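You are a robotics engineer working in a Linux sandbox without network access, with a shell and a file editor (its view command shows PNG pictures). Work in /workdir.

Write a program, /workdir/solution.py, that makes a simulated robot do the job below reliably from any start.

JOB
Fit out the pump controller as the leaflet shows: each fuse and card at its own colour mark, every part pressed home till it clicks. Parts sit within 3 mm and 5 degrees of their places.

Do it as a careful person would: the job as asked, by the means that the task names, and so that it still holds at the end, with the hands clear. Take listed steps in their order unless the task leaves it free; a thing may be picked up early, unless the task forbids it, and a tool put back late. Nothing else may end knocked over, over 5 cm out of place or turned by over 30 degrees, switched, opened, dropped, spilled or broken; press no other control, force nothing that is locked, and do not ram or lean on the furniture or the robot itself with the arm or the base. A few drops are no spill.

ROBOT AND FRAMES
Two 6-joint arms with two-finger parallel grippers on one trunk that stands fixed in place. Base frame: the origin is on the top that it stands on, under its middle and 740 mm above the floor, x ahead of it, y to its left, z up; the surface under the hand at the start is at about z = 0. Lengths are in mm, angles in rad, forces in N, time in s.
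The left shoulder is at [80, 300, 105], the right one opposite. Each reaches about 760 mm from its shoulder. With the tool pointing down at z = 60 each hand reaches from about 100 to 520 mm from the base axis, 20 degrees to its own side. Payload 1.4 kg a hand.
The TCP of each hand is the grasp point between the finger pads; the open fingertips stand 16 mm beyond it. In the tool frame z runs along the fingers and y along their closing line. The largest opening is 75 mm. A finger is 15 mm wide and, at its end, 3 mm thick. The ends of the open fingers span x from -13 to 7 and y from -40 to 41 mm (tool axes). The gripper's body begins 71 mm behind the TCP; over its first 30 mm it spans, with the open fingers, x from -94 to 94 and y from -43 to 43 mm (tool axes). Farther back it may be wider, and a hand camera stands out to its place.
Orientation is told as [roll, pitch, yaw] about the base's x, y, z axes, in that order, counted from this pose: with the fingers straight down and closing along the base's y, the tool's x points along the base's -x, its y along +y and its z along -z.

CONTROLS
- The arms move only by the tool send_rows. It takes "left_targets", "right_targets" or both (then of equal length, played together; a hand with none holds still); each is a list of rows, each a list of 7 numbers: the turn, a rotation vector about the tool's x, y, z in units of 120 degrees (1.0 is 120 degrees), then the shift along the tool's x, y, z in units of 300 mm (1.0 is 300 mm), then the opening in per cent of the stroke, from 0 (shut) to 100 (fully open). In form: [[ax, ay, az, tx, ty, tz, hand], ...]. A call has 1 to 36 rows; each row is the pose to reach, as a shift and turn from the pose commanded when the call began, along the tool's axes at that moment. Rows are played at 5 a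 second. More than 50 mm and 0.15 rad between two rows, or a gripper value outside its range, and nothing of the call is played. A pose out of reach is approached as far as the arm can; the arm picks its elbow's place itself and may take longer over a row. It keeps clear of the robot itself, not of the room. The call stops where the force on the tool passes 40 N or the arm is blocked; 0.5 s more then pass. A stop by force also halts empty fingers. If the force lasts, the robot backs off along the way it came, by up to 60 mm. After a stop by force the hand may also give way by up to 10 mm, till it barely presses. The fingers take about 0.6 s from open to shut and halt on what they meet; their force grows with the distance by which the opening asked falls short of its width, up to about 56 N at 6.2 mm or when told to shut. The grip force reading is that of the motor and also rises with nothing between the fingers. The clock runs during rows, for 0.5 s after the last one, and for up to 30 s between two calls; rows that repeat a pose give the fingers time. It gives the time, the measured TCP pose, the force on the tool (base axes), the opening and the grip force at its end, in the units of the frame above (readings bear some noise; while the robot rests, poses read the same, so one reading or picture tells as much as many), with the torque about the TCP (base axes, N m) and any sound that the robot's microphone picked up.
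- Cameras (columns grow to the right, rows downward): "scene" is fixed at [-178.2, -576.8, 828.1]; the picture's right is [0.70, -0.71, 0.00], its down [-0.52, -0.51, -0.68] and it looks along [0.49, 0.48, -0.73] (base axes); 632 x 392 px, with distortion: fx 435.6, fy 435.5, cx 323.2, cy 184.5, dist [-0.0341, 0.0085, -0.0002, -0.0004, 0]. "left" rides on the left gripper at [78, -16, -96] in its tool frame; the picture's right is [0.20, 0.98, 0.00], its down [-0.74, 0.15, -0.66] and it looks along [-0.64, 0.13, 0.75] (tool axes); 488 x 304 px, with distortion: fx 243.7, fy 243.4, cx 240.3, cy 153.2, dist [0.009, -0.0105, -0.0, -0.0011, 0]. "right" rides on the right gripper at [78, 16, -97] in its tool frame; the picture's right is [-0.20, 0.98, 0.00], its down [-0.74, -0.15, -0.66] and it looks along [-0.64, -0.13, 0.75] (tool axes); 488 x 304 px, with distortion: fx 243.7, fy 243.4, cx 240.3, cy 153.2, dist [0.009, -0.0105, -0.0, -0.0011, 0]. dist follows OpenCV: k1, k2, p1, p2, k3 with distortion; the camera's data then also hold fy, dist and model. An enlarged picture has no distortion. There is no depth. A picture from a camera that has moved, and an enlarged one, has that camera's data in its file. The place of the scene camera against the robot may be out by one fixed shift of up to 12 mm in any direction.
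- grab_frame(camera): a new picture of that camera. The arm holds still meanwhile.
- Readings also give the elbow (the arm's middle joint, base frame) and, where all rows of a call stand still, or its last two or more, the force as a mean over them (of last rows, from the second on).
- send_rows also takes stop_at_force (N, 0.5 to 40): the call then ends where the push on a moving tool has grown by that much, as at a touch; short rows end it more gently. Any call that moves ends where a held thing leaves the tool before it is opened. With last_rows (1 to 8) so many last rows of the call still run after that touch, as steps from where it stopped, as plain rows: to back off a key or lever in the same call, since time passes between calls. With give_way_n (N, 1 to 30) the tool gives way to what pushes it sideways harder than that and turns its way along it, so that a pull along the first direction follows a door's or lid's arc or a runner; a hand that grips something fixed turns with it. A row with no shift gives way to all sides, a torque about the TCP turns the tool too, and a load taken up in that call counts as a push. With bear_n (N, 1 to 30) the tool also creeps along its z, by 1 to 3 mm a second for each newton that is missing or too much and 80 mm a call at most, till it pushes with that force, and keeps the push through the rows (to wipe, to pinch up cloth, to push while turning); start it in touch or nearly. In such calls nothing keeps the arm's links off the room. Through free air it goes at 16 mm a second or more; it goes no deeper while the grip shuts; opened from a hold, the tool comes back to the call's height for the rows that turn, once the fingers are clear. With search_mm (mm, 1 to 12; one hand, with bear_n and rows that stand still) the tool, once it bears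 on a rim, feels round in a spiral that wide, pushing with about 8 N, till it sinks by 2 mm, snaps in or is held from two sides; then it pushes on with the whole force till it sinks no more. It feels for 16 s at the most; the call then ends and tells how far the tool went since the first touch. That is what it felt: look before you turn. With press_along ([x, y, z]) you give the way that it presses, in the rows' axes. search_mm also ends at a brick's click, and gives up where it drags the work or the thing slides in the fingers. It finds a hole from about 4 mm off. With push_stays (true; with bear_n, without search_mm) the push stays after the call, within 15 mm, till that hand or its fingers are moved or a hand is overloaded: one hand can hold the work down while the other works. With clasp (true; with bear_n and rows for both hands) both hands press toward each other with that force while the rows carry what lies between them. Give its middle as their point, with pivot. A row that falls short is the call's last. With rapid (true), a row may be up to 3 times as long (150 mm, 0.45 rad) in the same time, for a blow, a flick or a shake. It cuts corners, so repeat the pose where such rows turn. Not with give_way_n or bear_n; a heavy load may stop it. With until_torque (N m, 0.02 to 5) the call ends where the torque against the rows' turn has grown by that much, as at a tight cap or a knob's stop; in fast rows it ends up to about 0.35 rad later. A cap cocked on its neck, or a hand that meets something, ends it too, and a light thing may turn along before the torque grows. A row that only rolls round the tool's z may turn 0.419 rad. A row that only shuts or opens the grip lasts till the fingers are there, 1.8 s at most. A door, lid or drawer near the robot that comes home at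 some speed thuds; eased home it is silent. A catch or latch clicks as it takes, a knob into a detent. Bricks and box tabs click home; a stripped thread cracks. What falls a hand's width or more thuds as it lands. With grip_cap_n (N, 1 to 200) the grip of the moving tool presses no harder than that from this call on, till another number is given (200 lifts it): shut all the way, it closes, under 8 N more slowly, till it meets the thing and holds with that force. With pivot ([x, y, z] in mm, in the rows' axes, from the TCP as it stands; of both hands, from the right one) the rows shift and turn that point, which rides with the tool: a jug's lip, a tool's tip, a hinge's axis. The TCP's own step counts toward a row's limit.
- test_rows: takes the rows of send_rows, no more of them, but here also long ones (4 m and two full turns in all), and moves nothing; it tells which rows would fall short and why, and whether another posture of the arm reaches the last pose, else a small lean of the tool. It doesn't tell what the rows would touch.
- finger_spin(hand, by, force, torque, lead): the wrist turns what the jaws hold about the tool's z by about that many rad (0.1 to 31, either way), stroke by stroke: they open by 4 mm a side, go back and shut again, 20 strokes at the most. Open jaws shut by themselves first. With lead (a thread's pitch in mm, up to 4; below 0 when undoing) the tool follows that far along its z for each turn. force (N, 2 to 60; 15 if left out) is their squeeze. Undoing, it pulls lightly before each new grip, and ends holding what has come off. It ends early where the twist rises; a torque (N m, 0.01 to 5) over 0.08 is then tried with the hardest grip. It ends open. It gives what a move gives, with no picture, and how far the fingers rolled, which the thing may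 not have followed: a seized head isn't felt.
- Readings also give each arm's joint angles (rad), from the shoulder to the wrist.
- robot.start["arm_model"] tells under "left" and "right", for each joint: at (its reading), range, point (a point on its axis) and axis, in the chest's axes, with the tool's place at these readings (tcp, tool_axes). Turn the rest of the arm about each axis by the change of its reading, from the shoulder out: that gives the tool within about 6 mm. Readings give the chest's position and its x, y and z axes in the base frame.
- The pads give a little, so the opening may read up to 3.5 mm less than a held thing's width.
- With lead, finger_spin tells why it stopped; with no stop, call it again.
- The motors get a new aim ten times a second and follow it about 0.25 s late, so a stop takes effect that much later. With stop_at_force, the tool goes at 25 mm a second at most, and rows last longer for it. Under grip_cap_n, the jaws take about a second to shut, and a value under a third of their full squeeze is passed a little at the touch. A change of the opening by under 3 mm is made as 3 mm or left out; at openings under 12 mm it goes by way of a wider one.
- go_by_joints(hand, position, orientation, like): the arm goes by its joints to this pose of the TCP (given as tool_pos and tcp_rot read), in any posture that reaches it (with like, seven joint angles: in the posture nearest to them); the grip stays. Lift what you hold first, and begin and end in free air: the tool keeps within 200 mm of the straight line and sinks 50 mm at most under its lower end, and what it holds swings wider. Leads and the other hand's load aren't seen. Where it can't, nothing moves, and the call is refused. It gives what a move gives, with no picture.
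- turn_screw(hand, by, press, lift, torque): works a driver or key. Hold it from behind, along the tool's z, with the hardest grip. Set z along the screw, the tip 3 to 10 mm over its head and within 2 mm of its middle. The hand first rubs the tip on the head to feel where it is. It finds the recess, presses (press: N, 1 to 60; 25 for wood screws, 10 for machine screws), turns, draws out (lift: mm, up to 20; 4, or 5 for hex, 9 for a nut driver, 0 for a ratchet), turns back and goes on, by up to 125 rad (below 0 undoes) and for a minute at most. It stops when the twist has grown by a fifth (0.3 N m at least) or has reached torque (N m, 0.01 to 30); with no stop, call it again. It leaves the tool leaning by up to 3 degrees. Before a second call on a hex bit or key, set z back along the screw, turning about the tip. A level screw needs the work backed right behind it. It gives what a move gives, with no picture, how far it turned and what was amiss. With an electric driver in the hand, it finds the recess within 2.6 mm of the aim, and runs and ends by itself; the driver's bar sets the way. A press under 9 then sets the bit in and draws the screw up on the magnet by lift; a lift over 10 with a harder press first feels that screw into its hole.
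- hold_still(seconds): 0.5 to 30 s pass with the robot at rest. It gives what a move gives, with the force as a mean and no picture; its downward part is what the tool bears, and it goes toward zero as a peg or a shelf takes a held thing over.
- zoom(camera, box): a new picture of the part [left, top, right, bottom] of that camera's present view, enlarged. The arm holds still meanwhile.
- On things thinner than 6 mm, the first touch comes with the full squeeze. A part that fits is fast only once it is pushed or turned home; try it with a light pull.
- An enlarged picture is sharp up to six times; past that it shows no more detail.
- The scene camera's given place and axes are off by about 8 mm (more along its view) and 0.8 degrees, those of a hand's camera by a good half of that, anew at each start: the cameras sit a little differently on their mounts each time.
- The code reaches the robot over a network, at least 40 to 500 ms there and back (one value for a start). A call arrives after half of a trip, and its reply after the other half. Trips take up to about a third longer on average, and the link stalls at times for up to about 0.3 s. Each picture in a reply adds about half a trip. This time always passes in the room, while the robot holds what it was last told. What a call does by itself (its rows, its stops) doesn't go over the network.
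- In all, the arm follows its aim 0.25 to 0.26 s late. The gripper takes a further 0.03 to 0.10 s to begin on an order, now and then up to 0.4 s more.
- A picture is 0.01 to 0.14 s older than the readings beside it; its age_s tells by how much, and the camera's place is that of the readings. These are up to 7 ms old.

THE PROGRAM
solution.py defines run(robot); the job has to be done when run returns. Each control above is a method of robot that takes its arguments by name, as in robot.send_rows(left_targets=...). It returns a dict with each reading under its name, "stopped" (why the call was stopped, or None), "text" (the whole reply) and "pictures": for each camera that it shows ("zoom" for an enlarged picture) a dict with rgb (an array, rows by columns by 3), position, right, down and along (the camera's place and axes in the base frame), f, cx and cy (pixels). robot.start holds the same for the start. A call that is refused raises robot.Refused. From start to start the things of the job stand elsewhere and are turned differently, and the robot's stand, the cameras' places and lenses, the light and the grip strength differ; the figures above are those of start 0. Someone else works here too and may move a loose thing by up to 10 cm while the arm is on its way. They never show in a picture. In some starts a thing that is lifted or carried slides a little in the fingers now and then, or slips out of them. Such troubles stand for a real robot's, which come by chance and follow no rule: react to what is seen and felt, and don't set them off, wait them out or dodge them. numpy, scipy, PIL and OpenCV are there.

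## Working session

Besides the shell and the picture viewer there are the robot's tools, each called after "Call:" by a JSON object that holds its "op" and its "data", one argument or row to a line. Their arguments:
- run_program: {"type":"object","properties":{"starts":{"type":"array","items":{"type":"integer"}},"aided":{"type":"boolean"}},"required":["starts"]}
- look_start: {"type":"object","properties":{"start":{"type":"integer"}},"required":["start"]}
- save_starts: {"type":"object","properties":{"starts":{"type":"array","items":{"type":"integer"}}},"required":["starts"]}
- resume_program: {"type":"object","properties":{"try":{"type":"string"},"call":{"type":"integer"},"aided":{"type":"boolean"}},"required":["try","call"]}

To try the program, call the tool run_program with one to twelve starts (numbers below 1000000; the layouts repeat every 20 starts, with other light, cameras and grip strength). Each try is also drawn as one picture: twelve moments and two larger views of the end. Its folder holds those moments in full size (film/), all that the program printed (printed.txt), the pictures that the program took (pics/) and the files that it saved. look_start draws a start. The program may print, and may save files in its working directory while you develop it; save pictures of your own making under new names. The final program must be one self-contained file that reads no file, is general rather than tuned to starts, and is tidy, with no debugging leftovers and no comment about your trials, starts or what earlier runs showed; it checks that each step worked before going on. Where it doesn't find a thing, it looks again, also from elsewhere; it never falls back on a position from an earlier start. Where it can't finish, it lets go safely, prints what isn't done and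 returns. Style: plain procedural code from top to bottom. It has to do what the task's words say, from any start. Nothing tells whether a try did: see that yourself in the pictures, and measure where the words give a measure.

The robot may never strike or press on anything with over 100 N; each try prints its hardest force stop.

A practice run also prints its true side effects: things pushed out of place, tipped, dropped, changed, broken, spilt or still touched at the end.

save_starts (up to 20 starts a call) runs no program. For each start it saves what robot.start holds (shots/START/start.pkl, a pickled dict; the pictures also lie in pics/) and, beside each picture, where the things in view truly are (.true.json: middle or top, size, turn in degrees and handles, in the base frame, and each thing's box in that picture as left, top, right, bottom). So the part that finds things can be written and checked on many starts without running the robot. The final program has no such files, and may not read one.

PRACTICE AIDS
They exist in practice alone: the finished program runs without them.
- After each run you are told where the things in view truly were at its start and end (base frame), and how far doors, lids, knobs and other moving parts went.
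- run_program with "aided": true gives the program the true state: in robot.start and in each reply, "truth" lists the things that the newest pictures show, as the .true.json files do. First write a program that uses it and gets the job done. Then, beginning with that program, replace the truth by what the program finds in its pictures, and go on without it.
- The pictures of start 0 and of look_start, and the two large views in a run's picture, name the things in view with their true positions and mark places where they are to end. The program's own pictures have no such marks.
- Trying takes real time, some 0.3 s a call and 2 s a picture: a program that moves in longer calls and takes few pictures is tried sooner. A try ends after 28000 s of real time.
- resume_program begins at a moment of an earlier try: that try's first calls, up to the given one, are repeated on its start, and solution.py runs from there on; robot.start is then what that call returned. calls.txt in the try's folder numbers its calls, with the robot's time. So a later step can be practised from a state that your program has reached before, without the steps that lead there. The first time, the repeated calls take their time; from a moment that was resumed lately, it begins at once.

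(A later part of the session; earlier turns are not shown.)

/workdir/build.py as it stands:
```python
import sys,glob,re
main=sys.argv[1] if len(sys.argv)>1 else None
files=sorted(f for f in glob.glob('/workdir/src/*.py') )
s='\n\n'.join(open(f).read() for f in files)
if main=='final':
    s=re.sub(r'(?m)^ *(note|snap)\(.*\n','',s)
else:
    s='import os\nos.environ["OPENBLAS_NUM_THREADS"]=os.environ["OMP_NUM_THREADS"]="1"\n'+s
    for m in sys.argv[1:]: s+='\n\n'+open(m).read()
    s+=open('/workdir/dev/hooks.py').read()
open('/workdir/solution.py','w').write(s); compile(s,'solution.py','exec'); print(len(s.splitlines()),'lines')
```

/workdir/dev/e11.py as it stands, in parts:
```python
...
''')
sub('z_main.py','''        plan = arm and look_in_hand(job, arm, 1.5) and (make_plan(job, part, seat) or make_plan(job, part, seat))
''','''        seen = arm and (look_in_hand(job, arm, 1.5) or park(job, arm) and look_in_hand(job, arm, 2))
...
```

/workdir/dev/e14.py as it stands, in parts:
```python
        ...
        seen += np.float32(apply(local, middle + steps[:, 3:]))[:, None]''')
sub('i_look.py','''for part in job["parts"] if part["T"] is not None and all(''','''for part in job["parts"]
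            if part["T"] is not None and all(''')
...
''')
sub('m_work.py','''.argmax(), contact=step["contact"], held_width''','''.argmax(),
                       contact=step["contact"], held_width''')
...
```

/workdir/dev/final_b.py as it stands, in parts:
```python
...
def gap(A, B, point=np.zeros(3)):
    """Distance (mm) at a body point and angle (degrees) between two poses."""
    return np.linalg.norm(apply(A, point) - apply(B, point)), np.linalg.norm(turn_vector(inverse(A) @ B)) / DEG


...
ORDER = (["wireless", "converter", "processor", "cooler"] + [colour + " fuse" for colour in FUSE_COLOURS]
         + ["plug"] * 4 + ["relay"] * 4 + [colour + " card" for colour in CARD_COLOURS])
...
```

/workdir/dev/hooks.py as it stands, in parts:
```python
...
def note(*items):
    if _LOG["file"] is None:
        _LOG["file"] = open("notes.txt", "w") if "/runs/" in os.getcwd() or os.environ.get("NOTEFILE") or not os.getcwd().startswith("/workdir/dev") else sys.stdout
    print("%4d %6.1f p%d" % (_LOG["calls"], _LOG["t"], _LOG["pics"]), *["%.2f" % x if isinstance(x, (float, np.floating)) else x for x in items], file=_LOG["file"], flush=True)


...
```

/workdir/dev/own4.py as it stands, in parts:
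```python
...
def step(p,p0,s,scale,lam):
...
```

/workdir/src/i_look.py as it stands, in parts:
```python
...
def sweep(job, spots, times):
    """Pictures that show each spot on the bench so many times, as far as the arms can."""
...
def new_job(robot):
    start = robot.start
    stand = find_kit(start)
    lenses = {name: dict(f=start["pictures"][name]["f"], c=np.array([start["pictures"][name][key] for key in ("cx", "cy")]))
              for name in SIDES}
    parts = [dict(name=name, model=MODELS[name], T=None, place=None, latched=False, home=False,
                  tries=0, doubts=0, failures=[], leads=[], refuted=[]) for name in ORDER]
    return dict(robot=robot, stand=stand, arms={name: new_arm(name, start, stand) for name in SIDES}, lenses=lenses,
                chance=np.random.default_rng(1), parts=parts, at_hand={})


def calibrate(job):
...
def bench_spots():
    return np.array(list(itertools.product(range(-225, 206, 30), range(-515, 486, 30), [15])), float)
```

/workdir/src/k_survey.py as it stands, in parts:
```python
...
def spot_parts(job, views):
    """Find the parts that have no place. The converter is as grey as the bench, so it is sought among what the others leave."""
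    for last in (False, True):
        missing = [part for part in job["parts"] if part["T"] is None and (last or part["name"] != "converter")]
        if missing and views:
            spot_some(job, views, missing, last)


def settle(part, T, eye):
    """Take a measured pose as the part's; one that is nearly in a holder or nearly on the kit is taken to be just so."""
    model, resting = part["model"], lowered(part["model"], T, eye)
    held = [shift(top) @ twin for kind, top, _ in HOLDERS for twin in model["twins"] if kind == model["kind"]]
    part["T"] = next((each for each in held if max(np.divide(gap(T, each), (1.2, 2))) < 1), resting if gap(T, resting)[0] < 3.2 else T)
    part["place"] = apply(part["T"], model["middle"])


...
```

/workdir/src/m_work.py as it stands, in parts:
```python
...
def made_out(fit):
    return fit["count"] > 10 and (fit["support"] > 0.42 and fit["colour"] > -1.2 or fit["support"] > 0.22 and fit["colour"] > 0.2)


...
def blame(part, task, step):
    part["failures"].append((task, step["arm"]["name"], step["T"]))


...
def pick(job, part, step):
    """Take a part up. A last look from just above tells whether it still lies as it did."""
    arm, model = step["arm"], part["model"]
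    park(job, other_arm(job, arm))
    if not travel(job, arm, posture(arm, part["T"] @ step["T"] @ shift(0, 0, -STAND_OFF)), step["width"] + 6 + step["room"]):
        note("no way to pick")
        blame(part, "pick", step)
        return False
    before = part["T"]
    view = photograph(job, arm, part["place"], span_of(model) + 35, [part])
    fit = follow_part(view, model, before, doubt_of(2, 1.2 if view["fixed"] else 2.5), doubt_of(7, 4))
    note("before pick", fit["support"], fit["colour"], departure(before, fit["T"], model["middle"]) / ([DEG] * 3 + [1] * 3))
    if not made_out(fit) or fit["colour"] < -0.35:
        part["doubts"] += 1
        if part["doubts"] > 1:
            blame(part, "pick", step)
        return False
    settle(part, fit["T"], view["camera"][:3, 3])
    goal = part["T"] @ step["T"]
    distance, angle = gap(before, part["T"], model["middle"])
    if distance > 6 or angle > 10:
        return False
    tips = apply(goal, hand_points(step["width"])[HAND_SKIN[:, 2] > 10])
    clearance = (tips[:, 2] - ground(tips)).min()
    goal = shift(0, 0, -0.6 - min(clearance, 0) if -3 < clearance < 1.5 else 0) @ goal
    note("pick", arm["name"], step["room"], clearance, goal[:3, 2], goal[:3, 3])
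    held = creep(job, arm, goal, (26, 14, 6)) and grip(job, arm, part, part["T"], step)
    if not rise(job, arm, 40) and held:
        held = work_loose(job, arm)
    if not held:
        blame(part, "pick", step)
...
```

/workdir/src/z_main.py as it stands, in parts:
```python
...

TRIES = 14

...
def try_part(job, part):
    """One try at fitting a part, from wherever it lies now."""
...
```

Call:
{"op": "run_program", "data": {
  "starts": [214,211],
  "aided": true
}}

```text
start 214: the program did not end by itself; ended at 435 s after 241 calls; force stops 0; side effects: none; picture: runs/036_start214/film.png
truly, at the start (base frame, mm): converter module middle [495.0, 45.0, 18.0], turned 28.0 degrees; wireless module middle [228.0, 53.0, 16.0], turned -146.0 degrees; processor module middle [481.0, -18.0, 17.0], turned 15.0 degrees; finned cooler middle [112.0, 91.0, 11.0], turned -48.0 degrees; yellow blade fuse middle [325.0, -442.0, 20.0], turned -90.0 degrees; blue blade fuse middle [336.0, -644.0, 6.0], turned 171.0 degrees; green blade fuse middle [343.0, -487.0, 11.0], turned -6.0 degrees; terminal plug middle [238.0, -436.0, 15.0], turned -16.0 degrees; terminal plug middle [228.0, -680.0, 7.0], turned -121.0 degrees; terminal plug middle [196.0, -495.0, 8.0], turned 133.0 degrees; terminal plug middle [194.0, -643.0, 7.0], turned 156.0 degrees; cube relay middle [515.0, -233.0, 21.0], turned 167.0 degrees; cube relay middle [475.0, -491.0, 21.0], turned 142.0 degrees; cube relay middle [395.0, -554.0, 29.0], turned -90.0 degrees; cube relay middle [449.0, -542.0, 21.0], turned 127.0 degrees; red output card middle [301.0, -3.0, 12.0], turned -87.0 degrees
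truly, at the end (base frame, mm): converter module middle [495.0, 45.0, 18.0], turned 28.0 degrees; wireless module middle [228.0, 53.0, 16.0], turned -146.0 degrees; processor module middle [481.0, -18.0, 17.0], turned 15.0 degrees; finned cooler middle [112.0, 91.0, 11.0], turned -48.0 degrees; green blade fuse middle [343.0, -487.0, 11.0], turned -6.0 degrees; terminal plug middle [238.0, -436.0, 15.0], turned -16.0 degrees; terminal plug middle [228.0, -680.0, 7.0], turned -121.0 degrees; terminal plug middle [194.0, -643.0, 7.0], turned 156.0 degrees; cube relay middle [515.0, -233.0, 21.0], turned 167.0 degrees; cube relay middle [475.0, -491.0, 21.0], turned 142.0 degrees; cube relay middle [395.0, -554.0, 29.0], turned -90.0 degrees; cube relay middle [449.0, -542.0, 21.0], turned 127.0 degrees; red output card middle [301.0, -3.0, 12.0], turned -87.0 degrees; white sensor card middle [120.0, -113.0, 4.0], turned -7.0 degrees; yellow input card middle [398.0, 28.0, 16.0], turned 0.0 degrees; blue test plug middle [302.0, 537.0, 6.0], turned 90.0 degrees
Traceback (most recent call last):
  File "solution.py", line 2756, in run
    _run(Logged(robot))
    ~~~~^^^^^^^^^^^^^^^
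  File "solution.py", line 2683, in run
    raise KeyboardInterrupt("diagnostic only: not a job attempt")
KeyboardInterrupt: diagnostic only: not a job attempt

start 211: the program did not end by itself; ended at 770 s after 393 calls; force stops 0; side effects: none; picture: runs/036_start211/film.png
truly, at the start (base frame, mm): converter module middle [363.0, 309.0, 13.0], turned -168.0 degrees; wireless module middle [293.0, 273.0, 16.0], turned -133.0 degrees; processor module middle [423.0, 291.0, 16.0], turned 91.0 degrees; finned cooler middle [235.0, 287.0, 14.0], turned 127.0 degrees; red blade fuse middle [302.0, -438.0, 11.0], turned 0.0 degrees; yellow blade fuse middle [338.0, -319.0, 11.0], turned 174.0 degrees; blue blade fuse middle [360.0, -526.0, 3.0], turned 160.0 degrees; green blade fuse middle [248.0, -372.0, 11.0], turned -95.0 degrees; terminal plug middle [303.0, -280.0, 15.0], turned 53.0 degrees; terminal plug middle [289.0, -522.0, 7.0], turned -118.0 degrees; terminal plug middle [177.0, -441.0, 7.0], turned -128.0 degrees; terminal plug middle [234.0, -502.0, 7.0], turned 162.0 degrees; cube relay middle [488.0, -272.0, 21.0], turned -144.0 degrees; cube relay middle [434.0, -330.0, 21.0], turned -149.0 degrees; cube relay middle [496.0, -371.0, 21.0], turned 140.0 degrees; cube relay middle [395.0, -458.0, 29.0], turned -90.0 degrees
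truly, at the end (base frame, mm): converter module middle [384.0, -70.0, 34.0], turned -90.0 degrees; wireless module middle [280.0, -68.0, 32.0], turned -90.0 degrees; processor module middle [423.0, 291.0, 15.0], turned 91.0 degrees; finned cooler middle [235.0, 288.0, 14.0], turned 128.0 degrees; red blade fuse middle [302.0, -438.0, 11.0], turned 0.0 degrees; yellow blade fuse middle [338.0, -319.0, 11.0], turned 174.0 degrees; blue blade fuse middle [360.0, -526.0, 3.0], turned 160.0 degrees; green blade fuse middle [248.0, -372.0, 11.0], turned -95.0 degrees; terminal plug middle [303.0, -280.0, 15.0], turned 53.0 degrees; terminal plug middle [289.0, -522.0, 7.0], turned -118.0 degrees; terminal plug middle [177.0, -441.0, 7.0], turned -128.0 degrees; terminal plug middle [234.0, -502.0, 7.0], turned 162.0 degrees; cube relay middle [488.0, -272.0, 21.0], turned -144.0 degrees; cube relay middle [434.0, -330.0, 21.0], turned -147.0 degrees; cube relay middle [496.0, -371.0, 21.0], turned 140.0 degrees; cube relay middle [395.0, -458.0, 29.0], turned -90.0 degrees
Traceback (most recent call last):
  File "solution.py", line 2756, in run
    _run(Logged(robot))
    ~~~~^^^^^^^^^^^^^^^
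  File "solution.py", line 2683, in run
    raise KeyboardInterrupt("diagnostic only: not a job attempt")
KeyboardInterrupt: diagnostic only: not a job attempt
```

```bash
cd /workdir && cp dev/final_b.py solution.py && grep -E "FOUND|HOLDER|search|Traceback|Error" runs/036_start214/notes.txt; echo; grep -vE " fix | mount " runs/036_start211/notes.txt | cut -c1-190 | tail -75
```

```text
  99  203.7 p45 search red fuse 2000 None
 176  313.9 p84 FOUND True [  -5.2 -303.8   19.3]
 180  320.7 p86 HOLDER red fuse (-5.2, -191.8, 16.9) False [  -5.2 -303.8   19.3]
 182  324.8 p87 HOLDER red fuse (-5.2, -247.8, 16.9) False [  -5.2 -303.8   19.3]
 186  329.8 p89 HOLDER red fuse (-5.2, -303.8, 16.9) True [  -5.2 -303.8   19.3]
 188  332.6 p90 HOLDER red fuse (-5.2, -357.8, 16.9) False [  -5.2 -303.8   19.3]
 190  335.2 p91 HOLDER blue fuse (-5.2, -191.8, 16.9) False None
 192  337.2 p92 HOLDER blue fuse (-5.2, -247.8, 16.9) False None
 194  339.5 p93 HOLDER blue fuse (-5.2, -303.8, 16.9) False None
 196  341.6 p94 HOLDER blue fuse (-5.2, -357.8, 16.9) False None
 200  349.1 p96 HOLDER plug (-67.1, -191.8, 17.9) True [ -91.99 -186.24   14.86]
 202  354.6 p97 HOLDER plug (-67.1, -247.8, 17.9) False [ -91.99 -186.24   14.86]
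 204  356.6 p98 HOLDER plug (-67.1, -303.8, 17.9) False [ -91.99 -186.24   14.86]
 206  359.2 p99 HOLDER plug (-67.1, -357.8, 17.9) False [ -91.99 -186.24   14.86]
 208  361.9 p100 HOLDER relay (64.7, -191.8, 20.9) False None
 210  364.3 p101 HOLDER relay (64.7, -247.8, 20.9) False None
 214  371.3 p103 HOLDER relay (64.7, -303.8, 20.9) True [  64.7  -303.8    28.41]
 216  377.0 p104 HOLDER relay (64.7, -357.8, 20.9) False [  64.7  -303.8    28.41]
 221  390.8 p106 HOLDER white card (66.7, 221.9, 17.9) False None
 226  404.5 p108 HOLDER white card (0.8, 221.9, 17.9) False None
 228  408.4 p109 HOLDER white card (-65.1, 221.9, 17.9) False None
 232  417.3 p111 HOLDER converter (116.5, 321.9, 17) False None
 235  425.3 p112 HOLDER processor (52.6, 321.9, 17) False None
 237  428.4 p113 HOLDER cooler (-9.3, 321.9, 15) False None
 241  435.0 p115 HOLDER wireless (-73.2, 321.9, 17) False None

 195  382.9 p76 before pick 0.30 0.24 [ 2.07 11.79 -1.58  6.64  0.37 -3.92]
 195  382.9 p76 TRY converter 3
 197  385.6 p77 study converter [ 34.65 396.18  15.29] [-0.72  0.29 -0.63] [636.4  616.28 555.33] 0.31 0.39 0.31
 199  391.6 p78 study converter [ 34.86 399.71  13.5 ] [ 0.26  0.02 -0.96] [956.6  924.7  849.13] 0.98 0.26 1.58
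 199  391.6 p78 search converter 135 [ 34.61 404.78  18.96]
 213  418.3 p85 spotted converter [ 35.52 407.18  12.8 ] [-0.98  0.14 -0.17] 1462.52 0.51 0.60
 215  422.9 p86 study converter [ 32.33 405.01  13.52] [-0.95 -0.07 -0.32] [885.69 823.22 708.02] 0.33 0.48 0.33
 217  426.3 p87 study converter [ 33.37 408.18  12.09] [ 1.    0.01 -0.05] [697.04 579.56 541.49] 0.16 0.46 0.07
 219  429.9 p88 study converter [ 55.62 399.9   17.25] [-0.84 -0.43  0.32] [602.47 571.71 559.46] 0.63 0.31 0.63
 221  434.1 p89 study converter [ 55.34 399.22  16.83] [-0.84 -0.41  0.36] [315.36 272.61 269.2 ] 0.29 0.27 -0.08
 223  438.4 p90 study converter [ -4.48 323.62  33.27] [-0.75  0.66  0.09] [303.82 274.39 253.69] -0.26 0.40 -0.26
 226  447.3 p91 study converter [ -3.8  313.91  27.82] [0.99 0.08 0.1 ] [28.85 -1.69 -5.69] -0.23 0.32 -0.26
 228  453.0 p92 study converter [ 30.25 417.67  11.63] [-0.97  0.04 -0.25] [185.42 163.52 134.03] -0.14 0.33 -0.14
 228  453.0 p92 search converter 2000 [ 34.61 404.78  18.96]
 290  546.1 p122 spotted converter [-54.54  83.76  42.09] [ 0.15 -0.08 -0.99] 1221.08 0.87 0.39
 292  551.1 p123 study converter [-52.9   97.68  41.88] [-0.01 -0.02 -1.  ] [1081.46 1080.99  942.58] 1.08 0.33 1.08
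 294  555.0 p124 study converter [-53.08  98.09  42.44] [ 0.03  0.2  -0.98] [606.97 595.94 586.09] 0.61 0.25 0.16
 296  559.0 p125 study converter [-52.12  84.96  41.58] [-0.15 -0.08 -0.98] [1231.07 1230.3  1226.8 ] 1.11 0.37 1.11
 298  563.5 p126 study converter [-49.84 103.66  40.76] [-0.   -0.17 -0.99] [915.02 913.5  767.75] 0.91 0.29 0.64
 300  568.4 p127 study converter [-49.85 103.11  41.04] [-0.   -0.09 -1.  ] [563.64 552.65 473.77] 0.56 0.26 -0.15
 302  574.1 p128 study converter [  67.93 -369.73   34.07] [-0.41 -0.75 -0.52] [84.69 72.75 44.05] 0.03 0.26 0.03
 305  581.8 p129 study converter [161.18 -22.03  22.01] [0.98 0.17 0.03] [329.49 318.41 215.35] 0.31 0.29 0.31
 308  591.9 p130 study converter [194.44 -60.71  16.74] [-0.19  0.08  0.98] [56.07 34.61  9.4 ] -0.15 0.16 -0.01
 310  596.0 p131 study converter [114.24 334.95  22.33] [ 0.44 -0.12  0.89] [208.25 169.54 142.74] -0.40 0.44 -0.40
 313  606.8 p132 study converter [120.17 324.38  31.54] [0.99 0.1  0.1 ] [71.17 44.67 14.33] -0.23 0.31 -0.24
 313  606.8 p132 TRY converter 6
 313  606.8 p132 search converter 135 [ 34.61 404.78  18.96]
 328  636.3 p139 spotted converter [ 29.6  395.74  17.55] [ 0.8  -0.2   0.57] 1213.83 1.03 0.34
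 330  640.9 p140 study converter [ 34.51 408.45   9.63] [1.   0.08 0.01] [765.66 759.17 528.65] 0.21 0.56 0.21
 332  647.8 p141 study converter [ 32.08 409.05  11.73] [ 1.   -0.    0.09] [1047.41  973.57  723.73] 0.44 0.51 0.75
 334  654.9 p142 study converter [ 32.09 408.87  11.97] [ 1.   -0.01  0.07] [1129.55  916.22  784.87] 0.50 0.50 0.61
 334  654.9 p142 plan converter 1.79 ('left', 'y', 1.0, 0.2) ('right', 'x', 0.94, 0.4)
 336  664.3 p143 before pick 0.31 0.18 [-0.76 18.09  0.69  5.94  0.89 -2.73]
 336  664.3 p143 TRY converter 7
 338  667.1 p144 study converter [ 32.5  407.43  12.14] [-1.   -0.03 -0.05] [664.26 637.84 567.2 ] 0.05 0.56 0.05
 340  673.0 p145 study converter [ 31.87 408.95  11.75] [1.   0.01 0.08] [1015.02  952.2   680.21] 0.38 0.52 0.77
 342  680.0 p146 study converter [ 31.93 408.79  12.16] [ 1.   -0.    0.06] [1089.42  872.15  645.64] 0.44 0.51 0.58
 342  680.0 p146 plan converter 3.13 ('left', 'z', 0.92, 1.0) ('right', 'y', 0.94, 0.7)
 344  686.3 p147 before pick 0.39 0.52 [-0.84 -5.28  0.02 -0.96  1.71 -0.1 ]
 344  686.3 p147 pick left 5 15.15 [ 0.49  0.07 -0.87] [ 26.84 411.76  32.76]
 349  693.7 p147 crept [0.37 0.19 0.67]
 350  695.0 p147 shut 11.60 12.90
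 352  696.8 p148 in hand 0.54 0.34 257 [-0.8   0.69  0.2   0.43 -0.12 -0.58] 0.00
 352  696.8 p148 plan converter 2.49 ('left', 'z', 0.92, 0.0) ('right', 'y', 0.94, 0.7)
 354  703.9 p149 in hand 0.58 0.27 256 [ 0.81  0.09  0.76 -0.44  0.45  1.04] 0.00
 357  711.8 p150 to take 0.45 0.00 224 [-1.42  0.32  0.27 -0.89  0.38 -0.01]
 362  718.8 p150 crept [ 0.24 -0.01  0.53]
 362  718.8 p150 giver pushed 0.22 0.00
 363  720.0 p150 shut 30.90 31.80
 367  729.4 p151 in hand 0.33 -1.89 187 [-0.18 -0.03 -0.19 -0.26 -0.07  0.53] 0.00
 369  735.6 p152 in hand 0.48 1.68 280 [-0.1   2.65 -0.01 -0.1  -0.02  0.21] 0.00
 369  735.6 p152 plan converter 0.94 ('right', 'y', 0.94, 0.9)
 372  739.3 p154 in hand 0.40 1.29 287 [-0.09  0.03  0.03 -0.05 -0.04  0.06] 0.00
 376  746.0 p155 watcher [ 0.75 -0.43 -0.5 ] 0.81
 377  746.0 p156 watched True 0.40 0.21 231 [ 0.05 -0.08  0.23  0.01  0.02 -0.01]
 378  748.6 p156 land 0.70 [ 1.68 -0.06  1.05] 1.74
 379  750.4 p156 land 0.70 [0.54 0.25 1.13] 0.66
 380  750.4 p157 land 0 [0.64 0.09 1.09] 0.71
 381  752.5 p157 land 0.70 [ 0.17 -0.17  0.77] 0.27
 382  752.5 p158 land 0 [0.12 0.05 0.71] 0.16
 384  757.2 p158 aimed [2.2, 1.4, 3.6] [ 0.11 -0.06 -0.08  0.32  0.01 -1.29]
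 384  757.2 p158 stage 0 5.92
 385  758.9 p158 aimed [-1.2, -0.1, 6.3] [ 0.1  -0.17  0.03 -0.04  0.11 -2.18]
 385  758.9 p158 stage 4 5.60
 386  760.5 p158 aimed [-0.8, 0.1, 10.0] [ 0.21 -0.17  0.07 -0.14 -0.27 -3.68]
 386  760.5 p158 stage 9 4.80
 387  762.1 p158 HEARD snap
 387  762.1 p158 aimed [-0.4, -1.7, 13.8] [-0.32  0.23  0.01 -0.92 -0.38 -8.53]
 387  762.1 p158 stage 14 0.64
 388  763.8 p158 aimed [1.7, 0.4, 17.0] [-0.26  0.23 -0.2  -0.63 -1.48 -9.02]
 389  765.4 p158 aimed [0.1, -0.1, 4.5] [ 0.11 -0.06 -0.14  0.14 -0.45 -7.09]
 390  767.0 p158 aimed [1.6, 0.8, 1.8] [ 0.21 -0.29 -0.1   0.21 -0.11 -6.67]
 390  767.0 p158 PUSH converter 0 True 0.55 [ 0.09 -0.36  0.03  0.42 -0.25  0.55] (0, 0)
 393  770.1 p159 seated? converter 0.46 1.31 [-0.08 -1.93  0.09  0.07 -0.06  0.59]
 393  770.1 p159 RESULT converter True
```

```bash
cd /workdir && grep -vE " fix | mount " runs/036_start211/notes.txt | grep -E "converter|before pick" | cut -c1-170 | head -32; ls runs/036_start211/snaps | tr '\n' ' ' | cut -c1-1500; sed -n '/^def track/,/^def /p' src/e_find.py src/c_vision.py src/d_parts.py; sed -n '/^def appraise/,/^def /p' src/*.py; sed -n '/^def settle/,/^def /p' src/k_survey.py
```

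```text
  89  146.9 p42 spotted converter [-44.49 107.87  41.47] [ 0.11 -0.1  -0.99] 1070.30 0.76 0.25
  97  202.3 p45 before pick 0.52 2.06 [-0.01  0.25 -0.12  0.05 -0.05 -0.17]
 162  303.1 p61 TRY converter 1
 164  306.8 p62 study converter [-51.49 108.7   41.04] [-0.3  -0.02 -0.95] [1546.79 1534.52 1412.08] 1.60 0.41 1.60
 166  311.5 p63 study converter [-51.48 108.85  41.15] [-0.31  0.05 -0.95] [681.98 680.56 618.62] 0.74 0.27 -0.10
 166  311.5 p63 search converter 135 [-44.49 107.87  41.47]
 182  343.6 p70 spotted converter [ 32.03 397.61  13.85] [-0.43 -0.01 -0.9 ] 2030.05 1.01 0.28
 184  350.4 p71 study converter [ 32.53 408.58  15.41] [-0.99  0.08 -0.07] [811.11 785.77 486.24] 0.05 0.52 0.05
 186  354.7 p72 study converter [ 33.13 408.72  12.28] [ 1.   -0.01  0.04] [995.11 782.34 541.67] 0.33 0.53 0.59
 186  354.7 p72 plan converter 1.86 ('left', 'y', 1.0, 0.3) ('right', 'x', 0.94, 0.4)
 189  368.4 p73 before pick 0.38 -0.06 [ 0.76 -2.46 -0.86 -1.02  0.17 -0.79]
 189  368.4 p73 TRY converter 2
 191  371.6 p74 study converter [ 33.49 408.27  12.23] [1.   0.   0.01] [747.43 623.17 594.03] 0.01 0.55 0.01
 193  376.6 p75 study converter [ 33.38 408.76  11.88] [ 1.   -0.    0.06] [935.98 633.06 563.56] 0.30 0.50 0.60
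 193  376.6 p75 plan converter 1.81 ('left', 'y', 1.0, 0.3) ('right', 'x', 0.94, 0.4)
 195  382.9 p76 before pick 0.30 0.24 [ 2.07 11.79 -1.58  6.64  0.37 -3.92]
 195  382.9 p76 TRY converter 3
 197  385.6 p77 study converter [ 34.65 396.18  15.29] [-0.72  0.29 -0.63] [636.4  616.28 555.33] 0.31 0.39 0.31
 199  391.6 p78 study converter [ 34.86 399.71  13.5 ] [ 0.26  0.02 -0.96] [956.6  924.7  849.13] 0.98 0.26 1.58
 199  391.6 p78 search converter 135 [ 34.61 404.78  18.96]
 213  418.3 p85 spotted converter [ 35.52 407.18  12.8 ] [-0.98  0.14 -0.17] 1462.52 0.51 0.60
 215  422.9 p86 study converter [ 32.33 405.01  13.52] [-0.95 -0.07 -0.32] [885.69 823.22 708.02] 0.33 0.48 0.33
 217  426.3 p87 study converter [ 33.37 408.18  12.09] [ 1.    0.01 -0.05] [697.04 579.56 541.49] 0.16 0.46 0.07
 219  429.9 p88 study converter [ 55.62 399.9   17.25] [-0.84 -0.43  0.32] [602.47 571.71 559.46] 0.63 0.31 0.63
 221  434.1 p89 study converter [ 55.34 399.22  16.83] [-0.84 -0.41  0.36] [315.36 272.61 269.2 ] 0.29 0.27 -0.08
 223  438.4 p90 study converter [ -4.48 323.62  33.27] [-0.75  0.66  0.09] [303.82 274.39 253.69] -0.26 0.40 -0.26
 226  447.3 p91 study converter [ -3.8  313.91  27.82] [0.99 0.08 0.1 ] [28.85 -1.69 -5.69] -0.23 0.32 -0.26
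 228  453.0 p92 study converter [ 30.25 417.67  11.63] [-0.97  0.04 -0.25] [185.42 163.52 134.03] -0.14 0.33 -0.14
 228  453.0 p92 search converter 2000 [ 34.61 404.78  18.96]
 290  546.1 p122 spotted converter [-54.54  83.76  42.09] [ 0.15 -0.08 -0.99] 1221.08 0.87 0.39
 292  551.1 p123 study converter [-52.9   97.68  41.88] [-0.01 -0.02 -1.  ] [1081.46 1080.99  942.58] 1.08 0.33 1.08
 294  555.0 p124 study converter [-53.08  98.09  42.44] [ 0.03  0.2  -0.98] [606.97 595.94 586.09] 0.61 0.25 0.16
043_study.jpg 044_study.jpg 045_track.jpg 046_track.jpg 047_track.jpg 048_track.jpg 049_track.jpg 050_track.jpg 051_track.jpg 052_track.jpg 054_track.jpg 057_watch.jpg 061_track.jpg 062_study.jpg 063_study.jpg 071_study.jpg 072_study.jpg 073_track.jpg 074_study.jpg 075_study.jpg 076_track.jpg 077_study.jpg 078_study.jpg 086_study.jpg 087_study.jpg 088_study.jpg 089_study.jpg 090_study.jpg 091_study.jpg 092_study.jpg 123_study.jpg 124_study.jpg 125_study.jpg 126_study.jpg 127_study.jpg 128_study.jpg 129_study.jpg 130_study.jpg 131_study.jpg 132_study.jpg 140_study.jpg 141_study.jpg 142_study.jpg 143_track.jpg 144_study.jpg 145_study.jpg 146_study.jpg 147_track.jpg 148_track.jpg 149_track.jpg 150_track.jpg 151_track.jpg 152_track.jpg 154_track.jpg 156_watch.jpg 159_track.jpg 
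def track(view, model, T, doubt):
    """A part's pose in a picture, given its last known pose and the doubt in that (a covariance in the part's axes)."""
    model = dict(model, riders=view["riders"])
    shots, prior, middle, fits = shots_of([view], model, T), np.linalg.inv(doubt), model["middle"], []
    sight = middle - apply(inverse(T), view["camera"][:3, 3])
    reaches = [int(2 + view["f"] / np.linalg.norm(sight) * reach) for reach in (0.6, 0.5, 0.4, 0.3, 0.2, 0.2)]
    for guess in scan(shots[0], model, T, doubt, 3) + [T]:
        fit = fit_edges(shots, model, guess, prior * 2, reaches, middle, T, reaches[1])
        fits.append(dict(fit, **appraise(shots, model, fit["T"], lenient=True)))
    fit = max(fits, key=lambda each: each["score"])
    flaws = np.linalg.inv(information(20 / np.linalg.norm(model["size"]), 0.12))
    flaws[3:, 3:] += np.outer(sight, sight) * (0.22 / np.linalg.norm(model["size"])) ** 2
    trust = np.linalg.inv(4 * np.eye(6) + fit["info"] @ flaws)
    doubt = np.linalg.inv(prior + trust @ fit["info"])
    step = doubt @ trust @ (fit["info"] + 2 * prior) @ departure(T, fit["T"], middle)
    return dict(fit, seen=fit["T"], T=nudge(T, step, middle), doubt=doubt)
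# ---------------------------------------------------------------- drawing the models into a view

CORNERS = np.array(list(itertools.product((0, 1), repeat=3)))
EDGES = np.array([(a, b) for a in range(8) for b in range(a) if np.abs(CORNERS[a] - CORNERS[b]).sum() == 1])


def solid(rows):
def appraise(shots, model, T, lenient=False):
    """How well a pose explains the pictures: in all, and on average over its faces and its edges. Leniently, deep shade does not count."""
    score, faces, edges = 0.0, [np.zeros(1)], [np.zeros(1)]
    for view, camera, others in shots:
        local = inverse(camera) @ T
        scene = staged(model, local, others)
        flat = project(view, apply(local, model["corners"].reshape(-1, 3))) / 2
        low, high = np.maximum(flat.min(0), 0).astype(int), np.minimum(flat.max(0) + 1, view["known"].shape[::-1]).astype(int)
        if (high <= low).any():
            continue
        stride = int(np.sqrt(np.prod(high - low) / 1500)) + 1
        rows, columns = (grid.ravel() for grid in np.mgrid[low[1]:high[1]:stride, low[0]:high[0]:stride])
        hit = cast(view, scene, np.c_[columns, rows] * 2 + 0.5)
        own = (hit["thing"] == 0) & (view["open"][rows, columns] > 0)
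        rows, columns = rows[own], columns[own]
        faces.append(odds(view["tone"][rows, columns], view["known"][rows, columns], hit["colour"][own]))
        scale = view["f"] / np.linalg.norm(apply(local, model["middle"]))
        line = outline(view, scene, 0, 2 + scale / 2)
        least = np.interp(view["tone"][rows, columns, 2], (-4.2, -3.2), (0 if lenient else -3, -3))
        score += np.maximum(faces[-1], least).sum() * (2 * stride) ** 2
        if len(line["pixels"]):
            offset, clear = match_edges(view, line, 2 + int(scale / 3))
            edges.append(clear * np.exp(-0.5 * (offset / (0.8 + 0.15 * scale)) ** 2))
            score += (edges[-1] - 0.2).sum() * (2 + scale / 2) * (6 + 6 * scale)
    return dict(score=score, colour=np.concatenate(faces).mean(), support=np.concatenate(edges).mean())


def ground(points):
def settle(part, T, eye):
    """Take a measured pose as the part's; one that is nearly in a holder or nearly on the kit is taken to be just so."""
    model, resting = part["model"], lowered(part["model"], T, eye)
    held = [shift(top) @ twin for kind, top, _ in HOLDERS for twin in model["twins"] if kind == model["kind"]]
    part["T"] = next((each for each in held if max(np.divide(gap(T, each), (1.2, 2))) < 1), resting if gap(T, resting)[0] < 3.2 else T)
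    part["place"] = apply(part["T"], model["middle"])


def study(job, part, place):
```

```bash
cd /workdir && python - <<'E'
import cv2,numpy as np
ims=[]
for n in '072_study 073_track 075_study 076_track 077_study 078_study 087_study 142_study 143_track 146_study 147_track 063_study'.split():
    im=cv2.resize(cv2.imread('runs/036_start211/snaps/%s.jpg'%n),(488,304)); cv2.putText(im,n,(3,15),0,.5,(255,0,255),2); ims.append(im)
cv2.imwrite('v/s.png',np.vstack([np.hstack(ims[i:i+3]) for i in range(0,12,3)]))
E
grep -h "before pick" runs/028_*/notes.txt runs/029_*/notes.txt runs/030_*/notes.txt | sed 's/\[/ /;s/\]/ /' | awk '{s=$6;c=$7; a=sqrt($8^2+$9^2+$10^2); d=sqrt($11^2+$12^2+$13^2); ok=((s>0.42&&c>-0.35)||(s>0.22&&c>0.2)); n++; if(!ok||a>6||d>3||s<0.4) print $1,$3,"sup",s,"col",c,"ang",a,"dist",d,ok} END{print n}'
```

```text
737 p242 sup 0.38 col 2.89 ang 1.18199 dist 0.488262 1
613 p201 sup 0.39 col 2.66 ang 6.02751 dist 1.6439 1
584 p175 sup 0.36 col 2.87 ang 0.817435 dist 0.554707 1
640 p191 sup 0.39 col 2.44 ang 0.345398 dist 1.61056 1
633 p196 sup 0.38 col 2.88 ang 1.72537 dist 0.266458 1
279 p98 sup 0.62 col 2.51 ang 9.03249 dist 1.68015 1
597 p186 sup 0.28 col 2.93 ang 0.602412 dist 1.96461 1
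665 p203 sup 0.24 col 2.93 ang 0.962808 dist 1.35698 1
841 p244 sup 0.37 col 2.85 ang 0.125698 dist 0.95572 1
630 p194 sup 0.37 col 2.90 ang 0.671863 dist 0.612699 1
384 p144 sup 0.18 col -1.49 ang 13.0062 dist 17.7277 0
1059 p382 sup 0.37 col 2.86 ang 1.08236 dist 0.91766 1
167 p65 sup 0.32 col -0.40 ang 15.3108 dist 4.50462 0
798 p239 sup 0.39 col 2.32 ang 0.603821 dist 0.942178 1
524 p167 sup 0.34 col 2.97 ang 0.65582 dist 0.486724 1
638 p197 sup 0.27 col 2.83 ang 1.49456 dist 0.238537 1
764 p227 sup 0.32 col 2.93 ang 2.94058 dist 1.18448 1
604 p189 sup 0.39 col 2.85 ang 0.159374 dist 0.0538516 1
662 p205 sup 0.33 col 2.92 ang 1.58755 dist 1.04451 1
777 p234 sup 0.05 col -2.99 ang 2.45886 dist 14.0127 0
550 p171 sup 0.21 col 2.86 ang 0.528488 dist 1.1054 0
696 p216 sup 0.32 col 2.88 ang 0.315278 dist 0.958071 1
766 p235 sup 0.28 col 2.90 ang 0.113578 dist 1.83098 1
704 p213 sup 0.34 col 2.95 ang 1.86491 dist 1.47408 1
551 p170 sup 0.32 col 2.84 ang 0.809568 dist 0.706116 1
603 p184 sup 0.38 col 2.93 ang 1.2375 dist 0.193132 1
657 p200 sup 0.10 col -2.99 ang 3.00018 dist 8.70267 0
663 p203 sup 0.25 col 2.88 ang 1.09005 dist 1.22368 1
1255 p371 sup 0.73 col 2.19 ang 7.22361 dist 0.99222 1
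93 p44 sup 0.31 col 2.91 ang 0.257876 dist 0.291376 1
432
```

View /workdir/v/s.png

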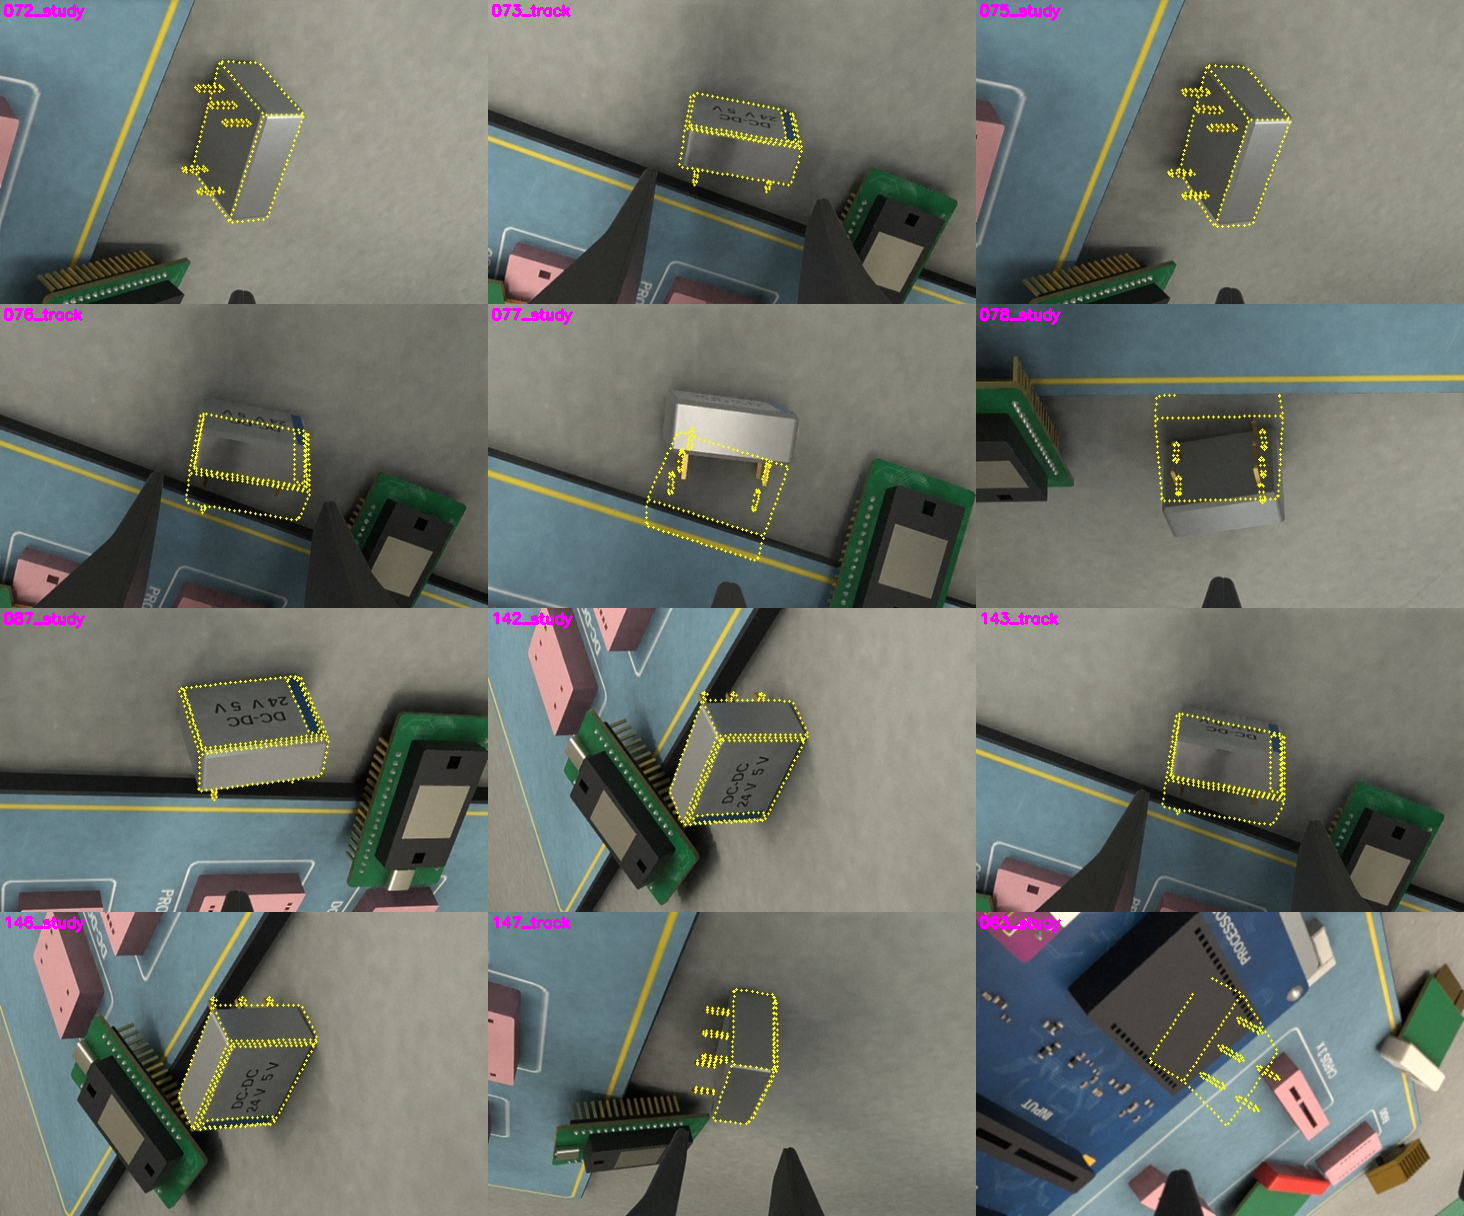

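```bash
cd /workdir && python - <<'E'
def sub(f,a,b):
    s=open('src/'+f).read(); assert s.count(a)==1,(f,a); open('src/'+f,'w').write(s.replace(a,b))
sub('m_work.py','''    if not made_out(fit) or fit["colour"] < -0.35:
        part["doubts"] += 1
        if part["doubts"] > 1:
            blame(part, "pick", step)
        return False
    settle(part, fit["T"], view["camera"][:3, 3])
    goal = part["T"] @ step["T"]
    distance, angle = gap(before, part["T"], model["middle"])
    if distance > 6 or angle > 10:
        return False
''','''    distance, angle = gap(before, fit["T"], model["middle"])
    moved = distance > 6 or angle > 10
    if made_out(fit) and fit["colour"] > (1 if moved else -0.35):
        settle(part, fit["T"], view["camera"][:3, 3])
        if moved:
            return False
    else:
        part["doubts"].append(part["place"])
        if len(part["doubts"]) > 1:
            blame(part, "pick", step)
        if sum(np.linalg.norm(place - part["place"]) < 3 for place in part["doubts"]) < 3:
            return False
    goal = part["T"] @ step["T"]
''')
sub('m_work.py','''    """Take a part up. A last look from just above tells whether it still lies as it did."""
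''','''    """Take a part up. A last look from just above tells whether it still lies as it did.

    In the hand's shadow that look may tell nothing; a part that was then twice found again at its place is taken there."""
''')
sub('i_look.py','tries=0, doubts=0,','tries=0, doubts=[],')
sub('z_main.py','TRIES = 14','TRIES = 20')
E
sed -i 's/doubts=0/doubts=[]/g' dev/lib.py
cat > dev/x_near.py <<'E'
import sys
_follow = follow_part
def run(robot):
    global follow_part
    job = new_job(robot)
    calibrate(job)
    spots = bench_spots()
    spot_parts(job, sweep(job, spots[(np.abs(spots[:, :2]) > (70, 130)).any(1)], 2))
    tag = os.getcwd() + os.environ.get("PWD", "")
    forced = abs(job["stand"][1, 3] - 100) > 20
    note("FORCED", forced)
    if forced:
        def follow_part(*a):
            fit = _follow(*a)
            return dict(fit, support=0.1) if sys._getframe(1).f_code.co_name == "pick" else fit
    for name in ("converter", "blue fuse", "plug") if forced else ("wireless", "converter"):
        part = job["parts"][ORDER.index(name)]
        while not part["home"] and part["tries"] < 9:
            try_part(job, part)
    raise KeyboardInterrupt("diagnostic only: not a job attempt")
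E
python build.py dev/x_near.py
```

```text
2762 lines
```

Call:
{"op": "run_program", "data": {
  "starts": [211,215,219],
  "aided": true
}}

```text
start 211: the program did not end by itself; ended at 520 s after 272 calls; force stops 0; side effects: none; picture: runs/037_start211/film.png
truly, at the start (base frame, mm): converter module middle [363.0, 309.0, 13.0], turned -168.0 degrees; wireless module middle [293.0, 273.0, 16.0], turned -133.0 degrees; processor module middle [423.0, 291.0, 16.0], turned 91.0 degrees; finned cooler middle [235.0, 287.0, 14.0], turned 127.0 degrees; red blade fuse middle [302.0, -438.0, 11.0], turned 0.0 degrees; yellow blade fuse middle [338.0, -319.0, 11.0], turned 174.0 degrees; blue blade fuse middle [360.0, -526.0, 3.0], turned 160.0 degrees; green blade fuse middle [248.0, -372.0, 11.0], turned -95.0 degrees; terminal plug middle [303.0, -280.0, 15.0], turned 53.0 degrees; terminal plug middle [289.0, -522.0, 7.0], turned -118.0 degrees; terminal plug middle [177.0, -441.0, 7.0], turned -128.0 degrees; terminal plug middle [234.0, -502.0, 7.0], turned 162.0 degrees; cube relay middle [488.0, -272.0, 21.0], turned -144.0 degrees; cube relay middle [434.0, -330.0, 21.0], turned -149.0 degrees; cube relay middle [496.0, -371.0, 21.0], turned 140.0 degrees; cube relay middle [395.0, -458.0, 29.0], turned -90.0 degrees
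truly, at the end (base frame, mm): converter module middle [384.0, -70.0, 34.0], turned -90.0 degrees; wireless module middle [280.0, -68.0, 32.0], turned -90.0 degrees; processor module middle [423.0, 291.0, 15.0], turned 91.0 degrees; finned cooler middle [235.0, 288.0, 14.0], turned 128.0 degrees; yellow blade fuse middle [338.0, -319.0, 11.0], turned 174.0 degrees; green blade fuse middle [248.0, -372.0, 11.0], turned -95.0 degrees; terminal plug middle [303.0, -280.0, 15.0], turned 53.0 degrees; cube relay middle [488.0, -272.0, 21.0], turned -144.0 degrees; cube relay middle [434.0, -330.0, 21.0], turned -147.0 degrees; cube relay middle [395.0, -458.0, 29.0], turned -90.0 degrees; red output card middle [304.0, 197.0, 17.0], turned -74.0 degrees; white sensor card middle [197.0, 167.0, 9.0], turned 104.0 degrees; yellow input card middle [427.0, 127.0, 12.0], turned 84.0 degrees; controller kit board middle [375.0, -100.0, 11.0], turned -90.0 degrees; controller backplane middle [330.0, -100.0, 21.0], turned -90.0 degrees; pump controller leaflet middle [643.0, -100.0, 133.0], turned -90.0 degrees
Traceback (most recent call last):
  File "solution.py", line 2756, in run
    _run(Logged(robot))
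    ~~~~^^^^^^^^^^^^^^^
  File "solution.py", line 2683, in run
    raise KeyboardInterrupt("diagnostic only: not a job attempt")
KeyboardInterrupt: diagnostic only: not a job attempt

start 215: the program did not end by itself; ended at 583 s after 288 calls; force stops 0; side effects: none; picture: runs/037_start215/film.png
truly, at the start (base frame, mm): converter module middle [515.0, 289.0, 18.0], turned 14.0 degrees; wireless module middle [179.0, 300.0, 8.0], turned -95.0 degrees; processor module middle [524.0, 214.0, 17.0], turned 20.0 degrees; finned cooler middle [249.0, 319.0, 19.0], turned 90.0 degrees; red blade fuse middle [299.0, -347.0, 11.0], turned 114.0 degrees; yellow blade fuse middle [356.0, -230.0, 11.0], turned 14.0 degrees; blue blade fuse middle [297.0, -506.0, 3.0], turned -55.0 degrees; green blade fuse middle [352.0, -275.0, 11.0], turned 99.0 degrees; terminal plug middle [202.0, -231.0, 9.0], turned 90.0 degrees; terminal plug middle [401.0, -443.0, 12.0], turned -96.0 degrees; terminal plug middle [291.0, -428.0, 15.0], turned -75.0 degrees; terminal plug middle [337.0, -386.0, 17.0], turned 130.0 degrees; cube relay middle [482.0, -166.0, 21.0], turned -119.0 degrees; cube relay middle [427.0, -289.0, 21.0], turned 133.0 degrees; cube relay middle [499.0, -276.0, 21.0], turned 98.0 degrees; cube relay middle [458.0, -341.0, 21.0], turned -133.0 degrees
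truly, at the end (base frame, mm): converter module middle [384.0, -20.0, 34.0], turned -90.0 degrees; wireless module middle [179.0, 300.0, 8.0], turned -95.0 degrees; processor module middle [524.0, 214.0, 17.0], turned 20.0 degrees; finned cooler middle [249.0, 319.0, 19.0], turned 90.0 degrees; red blade fuse middle [299.0, -347.0, 11.0], turned 114.0 degrees; yellow blade fuse middle [356.0, -230.0, 11.0], turned 14.0 degrees; green blade fuse middle [352.0, -275.0, 11.0], turned 99.0 degrees; terminal plug middle [201.0, -231.0, 9.0], turned 90.0 degrees; terminal plug middle [278.0, -64.0, 35.0], turned -90.0 degrees; terminal plug middle [291.0, -428.0, 15.0], turned -75.0 degrees; terminal plug middle [337.0, -385.0, 17.0], turned 131.0 degrees; cube relay middle [482.0, -166.0, 21.0], turned -121.0 degrees; cube relay middle [427.0, -289.0, 21.0], turned 135.0 degrees; cube relay middle [499.0, -276.0, 21.0], turned 107.0 degrees; cube relay middle [458.0, -341.0, 21.0], turned -134.0 degrees; red output card middle [331.0, 172.0, 32.0], turned -90.0 degrees
Traceback (most recent call last):
  File "solution.py", line 2756, in run
    _run(Logged(robot))
    ~~~~^^^^^^^^^^^^^^^
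  File "solution.py", line 2683, in run
    raise KeyboardInterrupt("diagnostic only: not a job attempt")
KeyboardInterrupt: diagnostic only: not a job attempt

start 219: the program did not end by itself; ended at 628 s after 299 calls; force stops 0; side effects: none; picture: runs/037_start219/film.png
truly, at the start (base frame, mm): converter module middle [423.0, 288.0, 19.0], turned 71.0 degrees; wireless module middle [199.0, 251.0, 9.0], turned -12.0 degrees; processor module middle [528.0, 315.0, 17.0], turned -75.0 degrees; finned cooler middle [264.0, 324.0, 19.0], turned -133.0 degrees; red blade fuse middle [232.0, -351.0, 11.0], turned -70.0 degrees; yellow blade fuse middle [344.0, -246.0, 11.0], turned -10.0 degrees; blue blade fuse middle [268.0, -385.0, 11.0], turned 82.0 degrees; green blade fuse middle [287.0, -281.0, 11.0], turned 126.0 degrees; terminal plug middle [172.0, -244.0, 7.0], turned 126.0 degrees; terminal plug middle [187.0, -411.0, 7.0], turned -148.0 degrees; terminal plug middle [251.0, -450.0, 7.0], turned 173.0 degrees; terminal plug middle [359.0, -490.0, 7.0], turned 75.0 degrees; cube relay middle [475.0, -153.0, 21.0], turned -173.0 degrees; cube relay middle [509.0, -325.0, 21.0], turned 127.0 degrees; cube relay middle [482.0, -269.0, 21.0], turned 116.0 degrees; cube relay middle [491.0, -413.0, 21.0], turned 117.0 degrees
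truly, at the end (base frame, mm): converter module middle [384.0, -20.0, 34.0], turned -90.0 degrees; wireless module middle [198.0, 251.0, 9.0], turned -12.0 degrees; processor module middle [528.0, 315.0, 17.0], turned -75.0 degrees; finned cooler middle [264.0, 324.0, 19.0], turned -133.0 degrees; red blade fuse middle [232.0, -351.0, 11.0], turned -70.0 degrees; yellow blade fuse middle [344.0, -246.0, 11.0], turned -10.0 degrees; green blade fuse middle [287.0, -281.0, 11.0], turned 126.0 degrees; terminal plug middle [172.0, -244.0, 7.0], turned 126.0 degrees; terminal plug middle [187.0, -411.0, 7.0], turned -148.0 degrees; terminal plug middle [251.0, -450.0, 7.0], turned 173.0 degrees; terminal plug middle [278.0, -64.0, 35.0], turned -90.0 degrees; cube relay middle [475.0, -153.0, 21.0], turned -173.0 degrees; cube relay middle [509.0, -325.0, 21.0], turned 128.0 degrees; cube relay middle [482.0, -269.0, 21.0], turned 117.0 degrees; cube relay middle [491.0, -413.0, 21.0], turned 119.0 degrees; red output card middle [331.0, 172.0, 32.0], turned -90.0 degrees
Traceback (most recent call last):
  File "solution.py", line 2756, in run
    _run(Logged(robot))
    ~~~~^^^^^^^^^^^^^^^
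  File "solution.py", line 2683, in run
    raise KeyboardInterrupt("diagnostic only: not a job attempt")
KeyboardInterrupt: diagnostic only: not a job attempt
```

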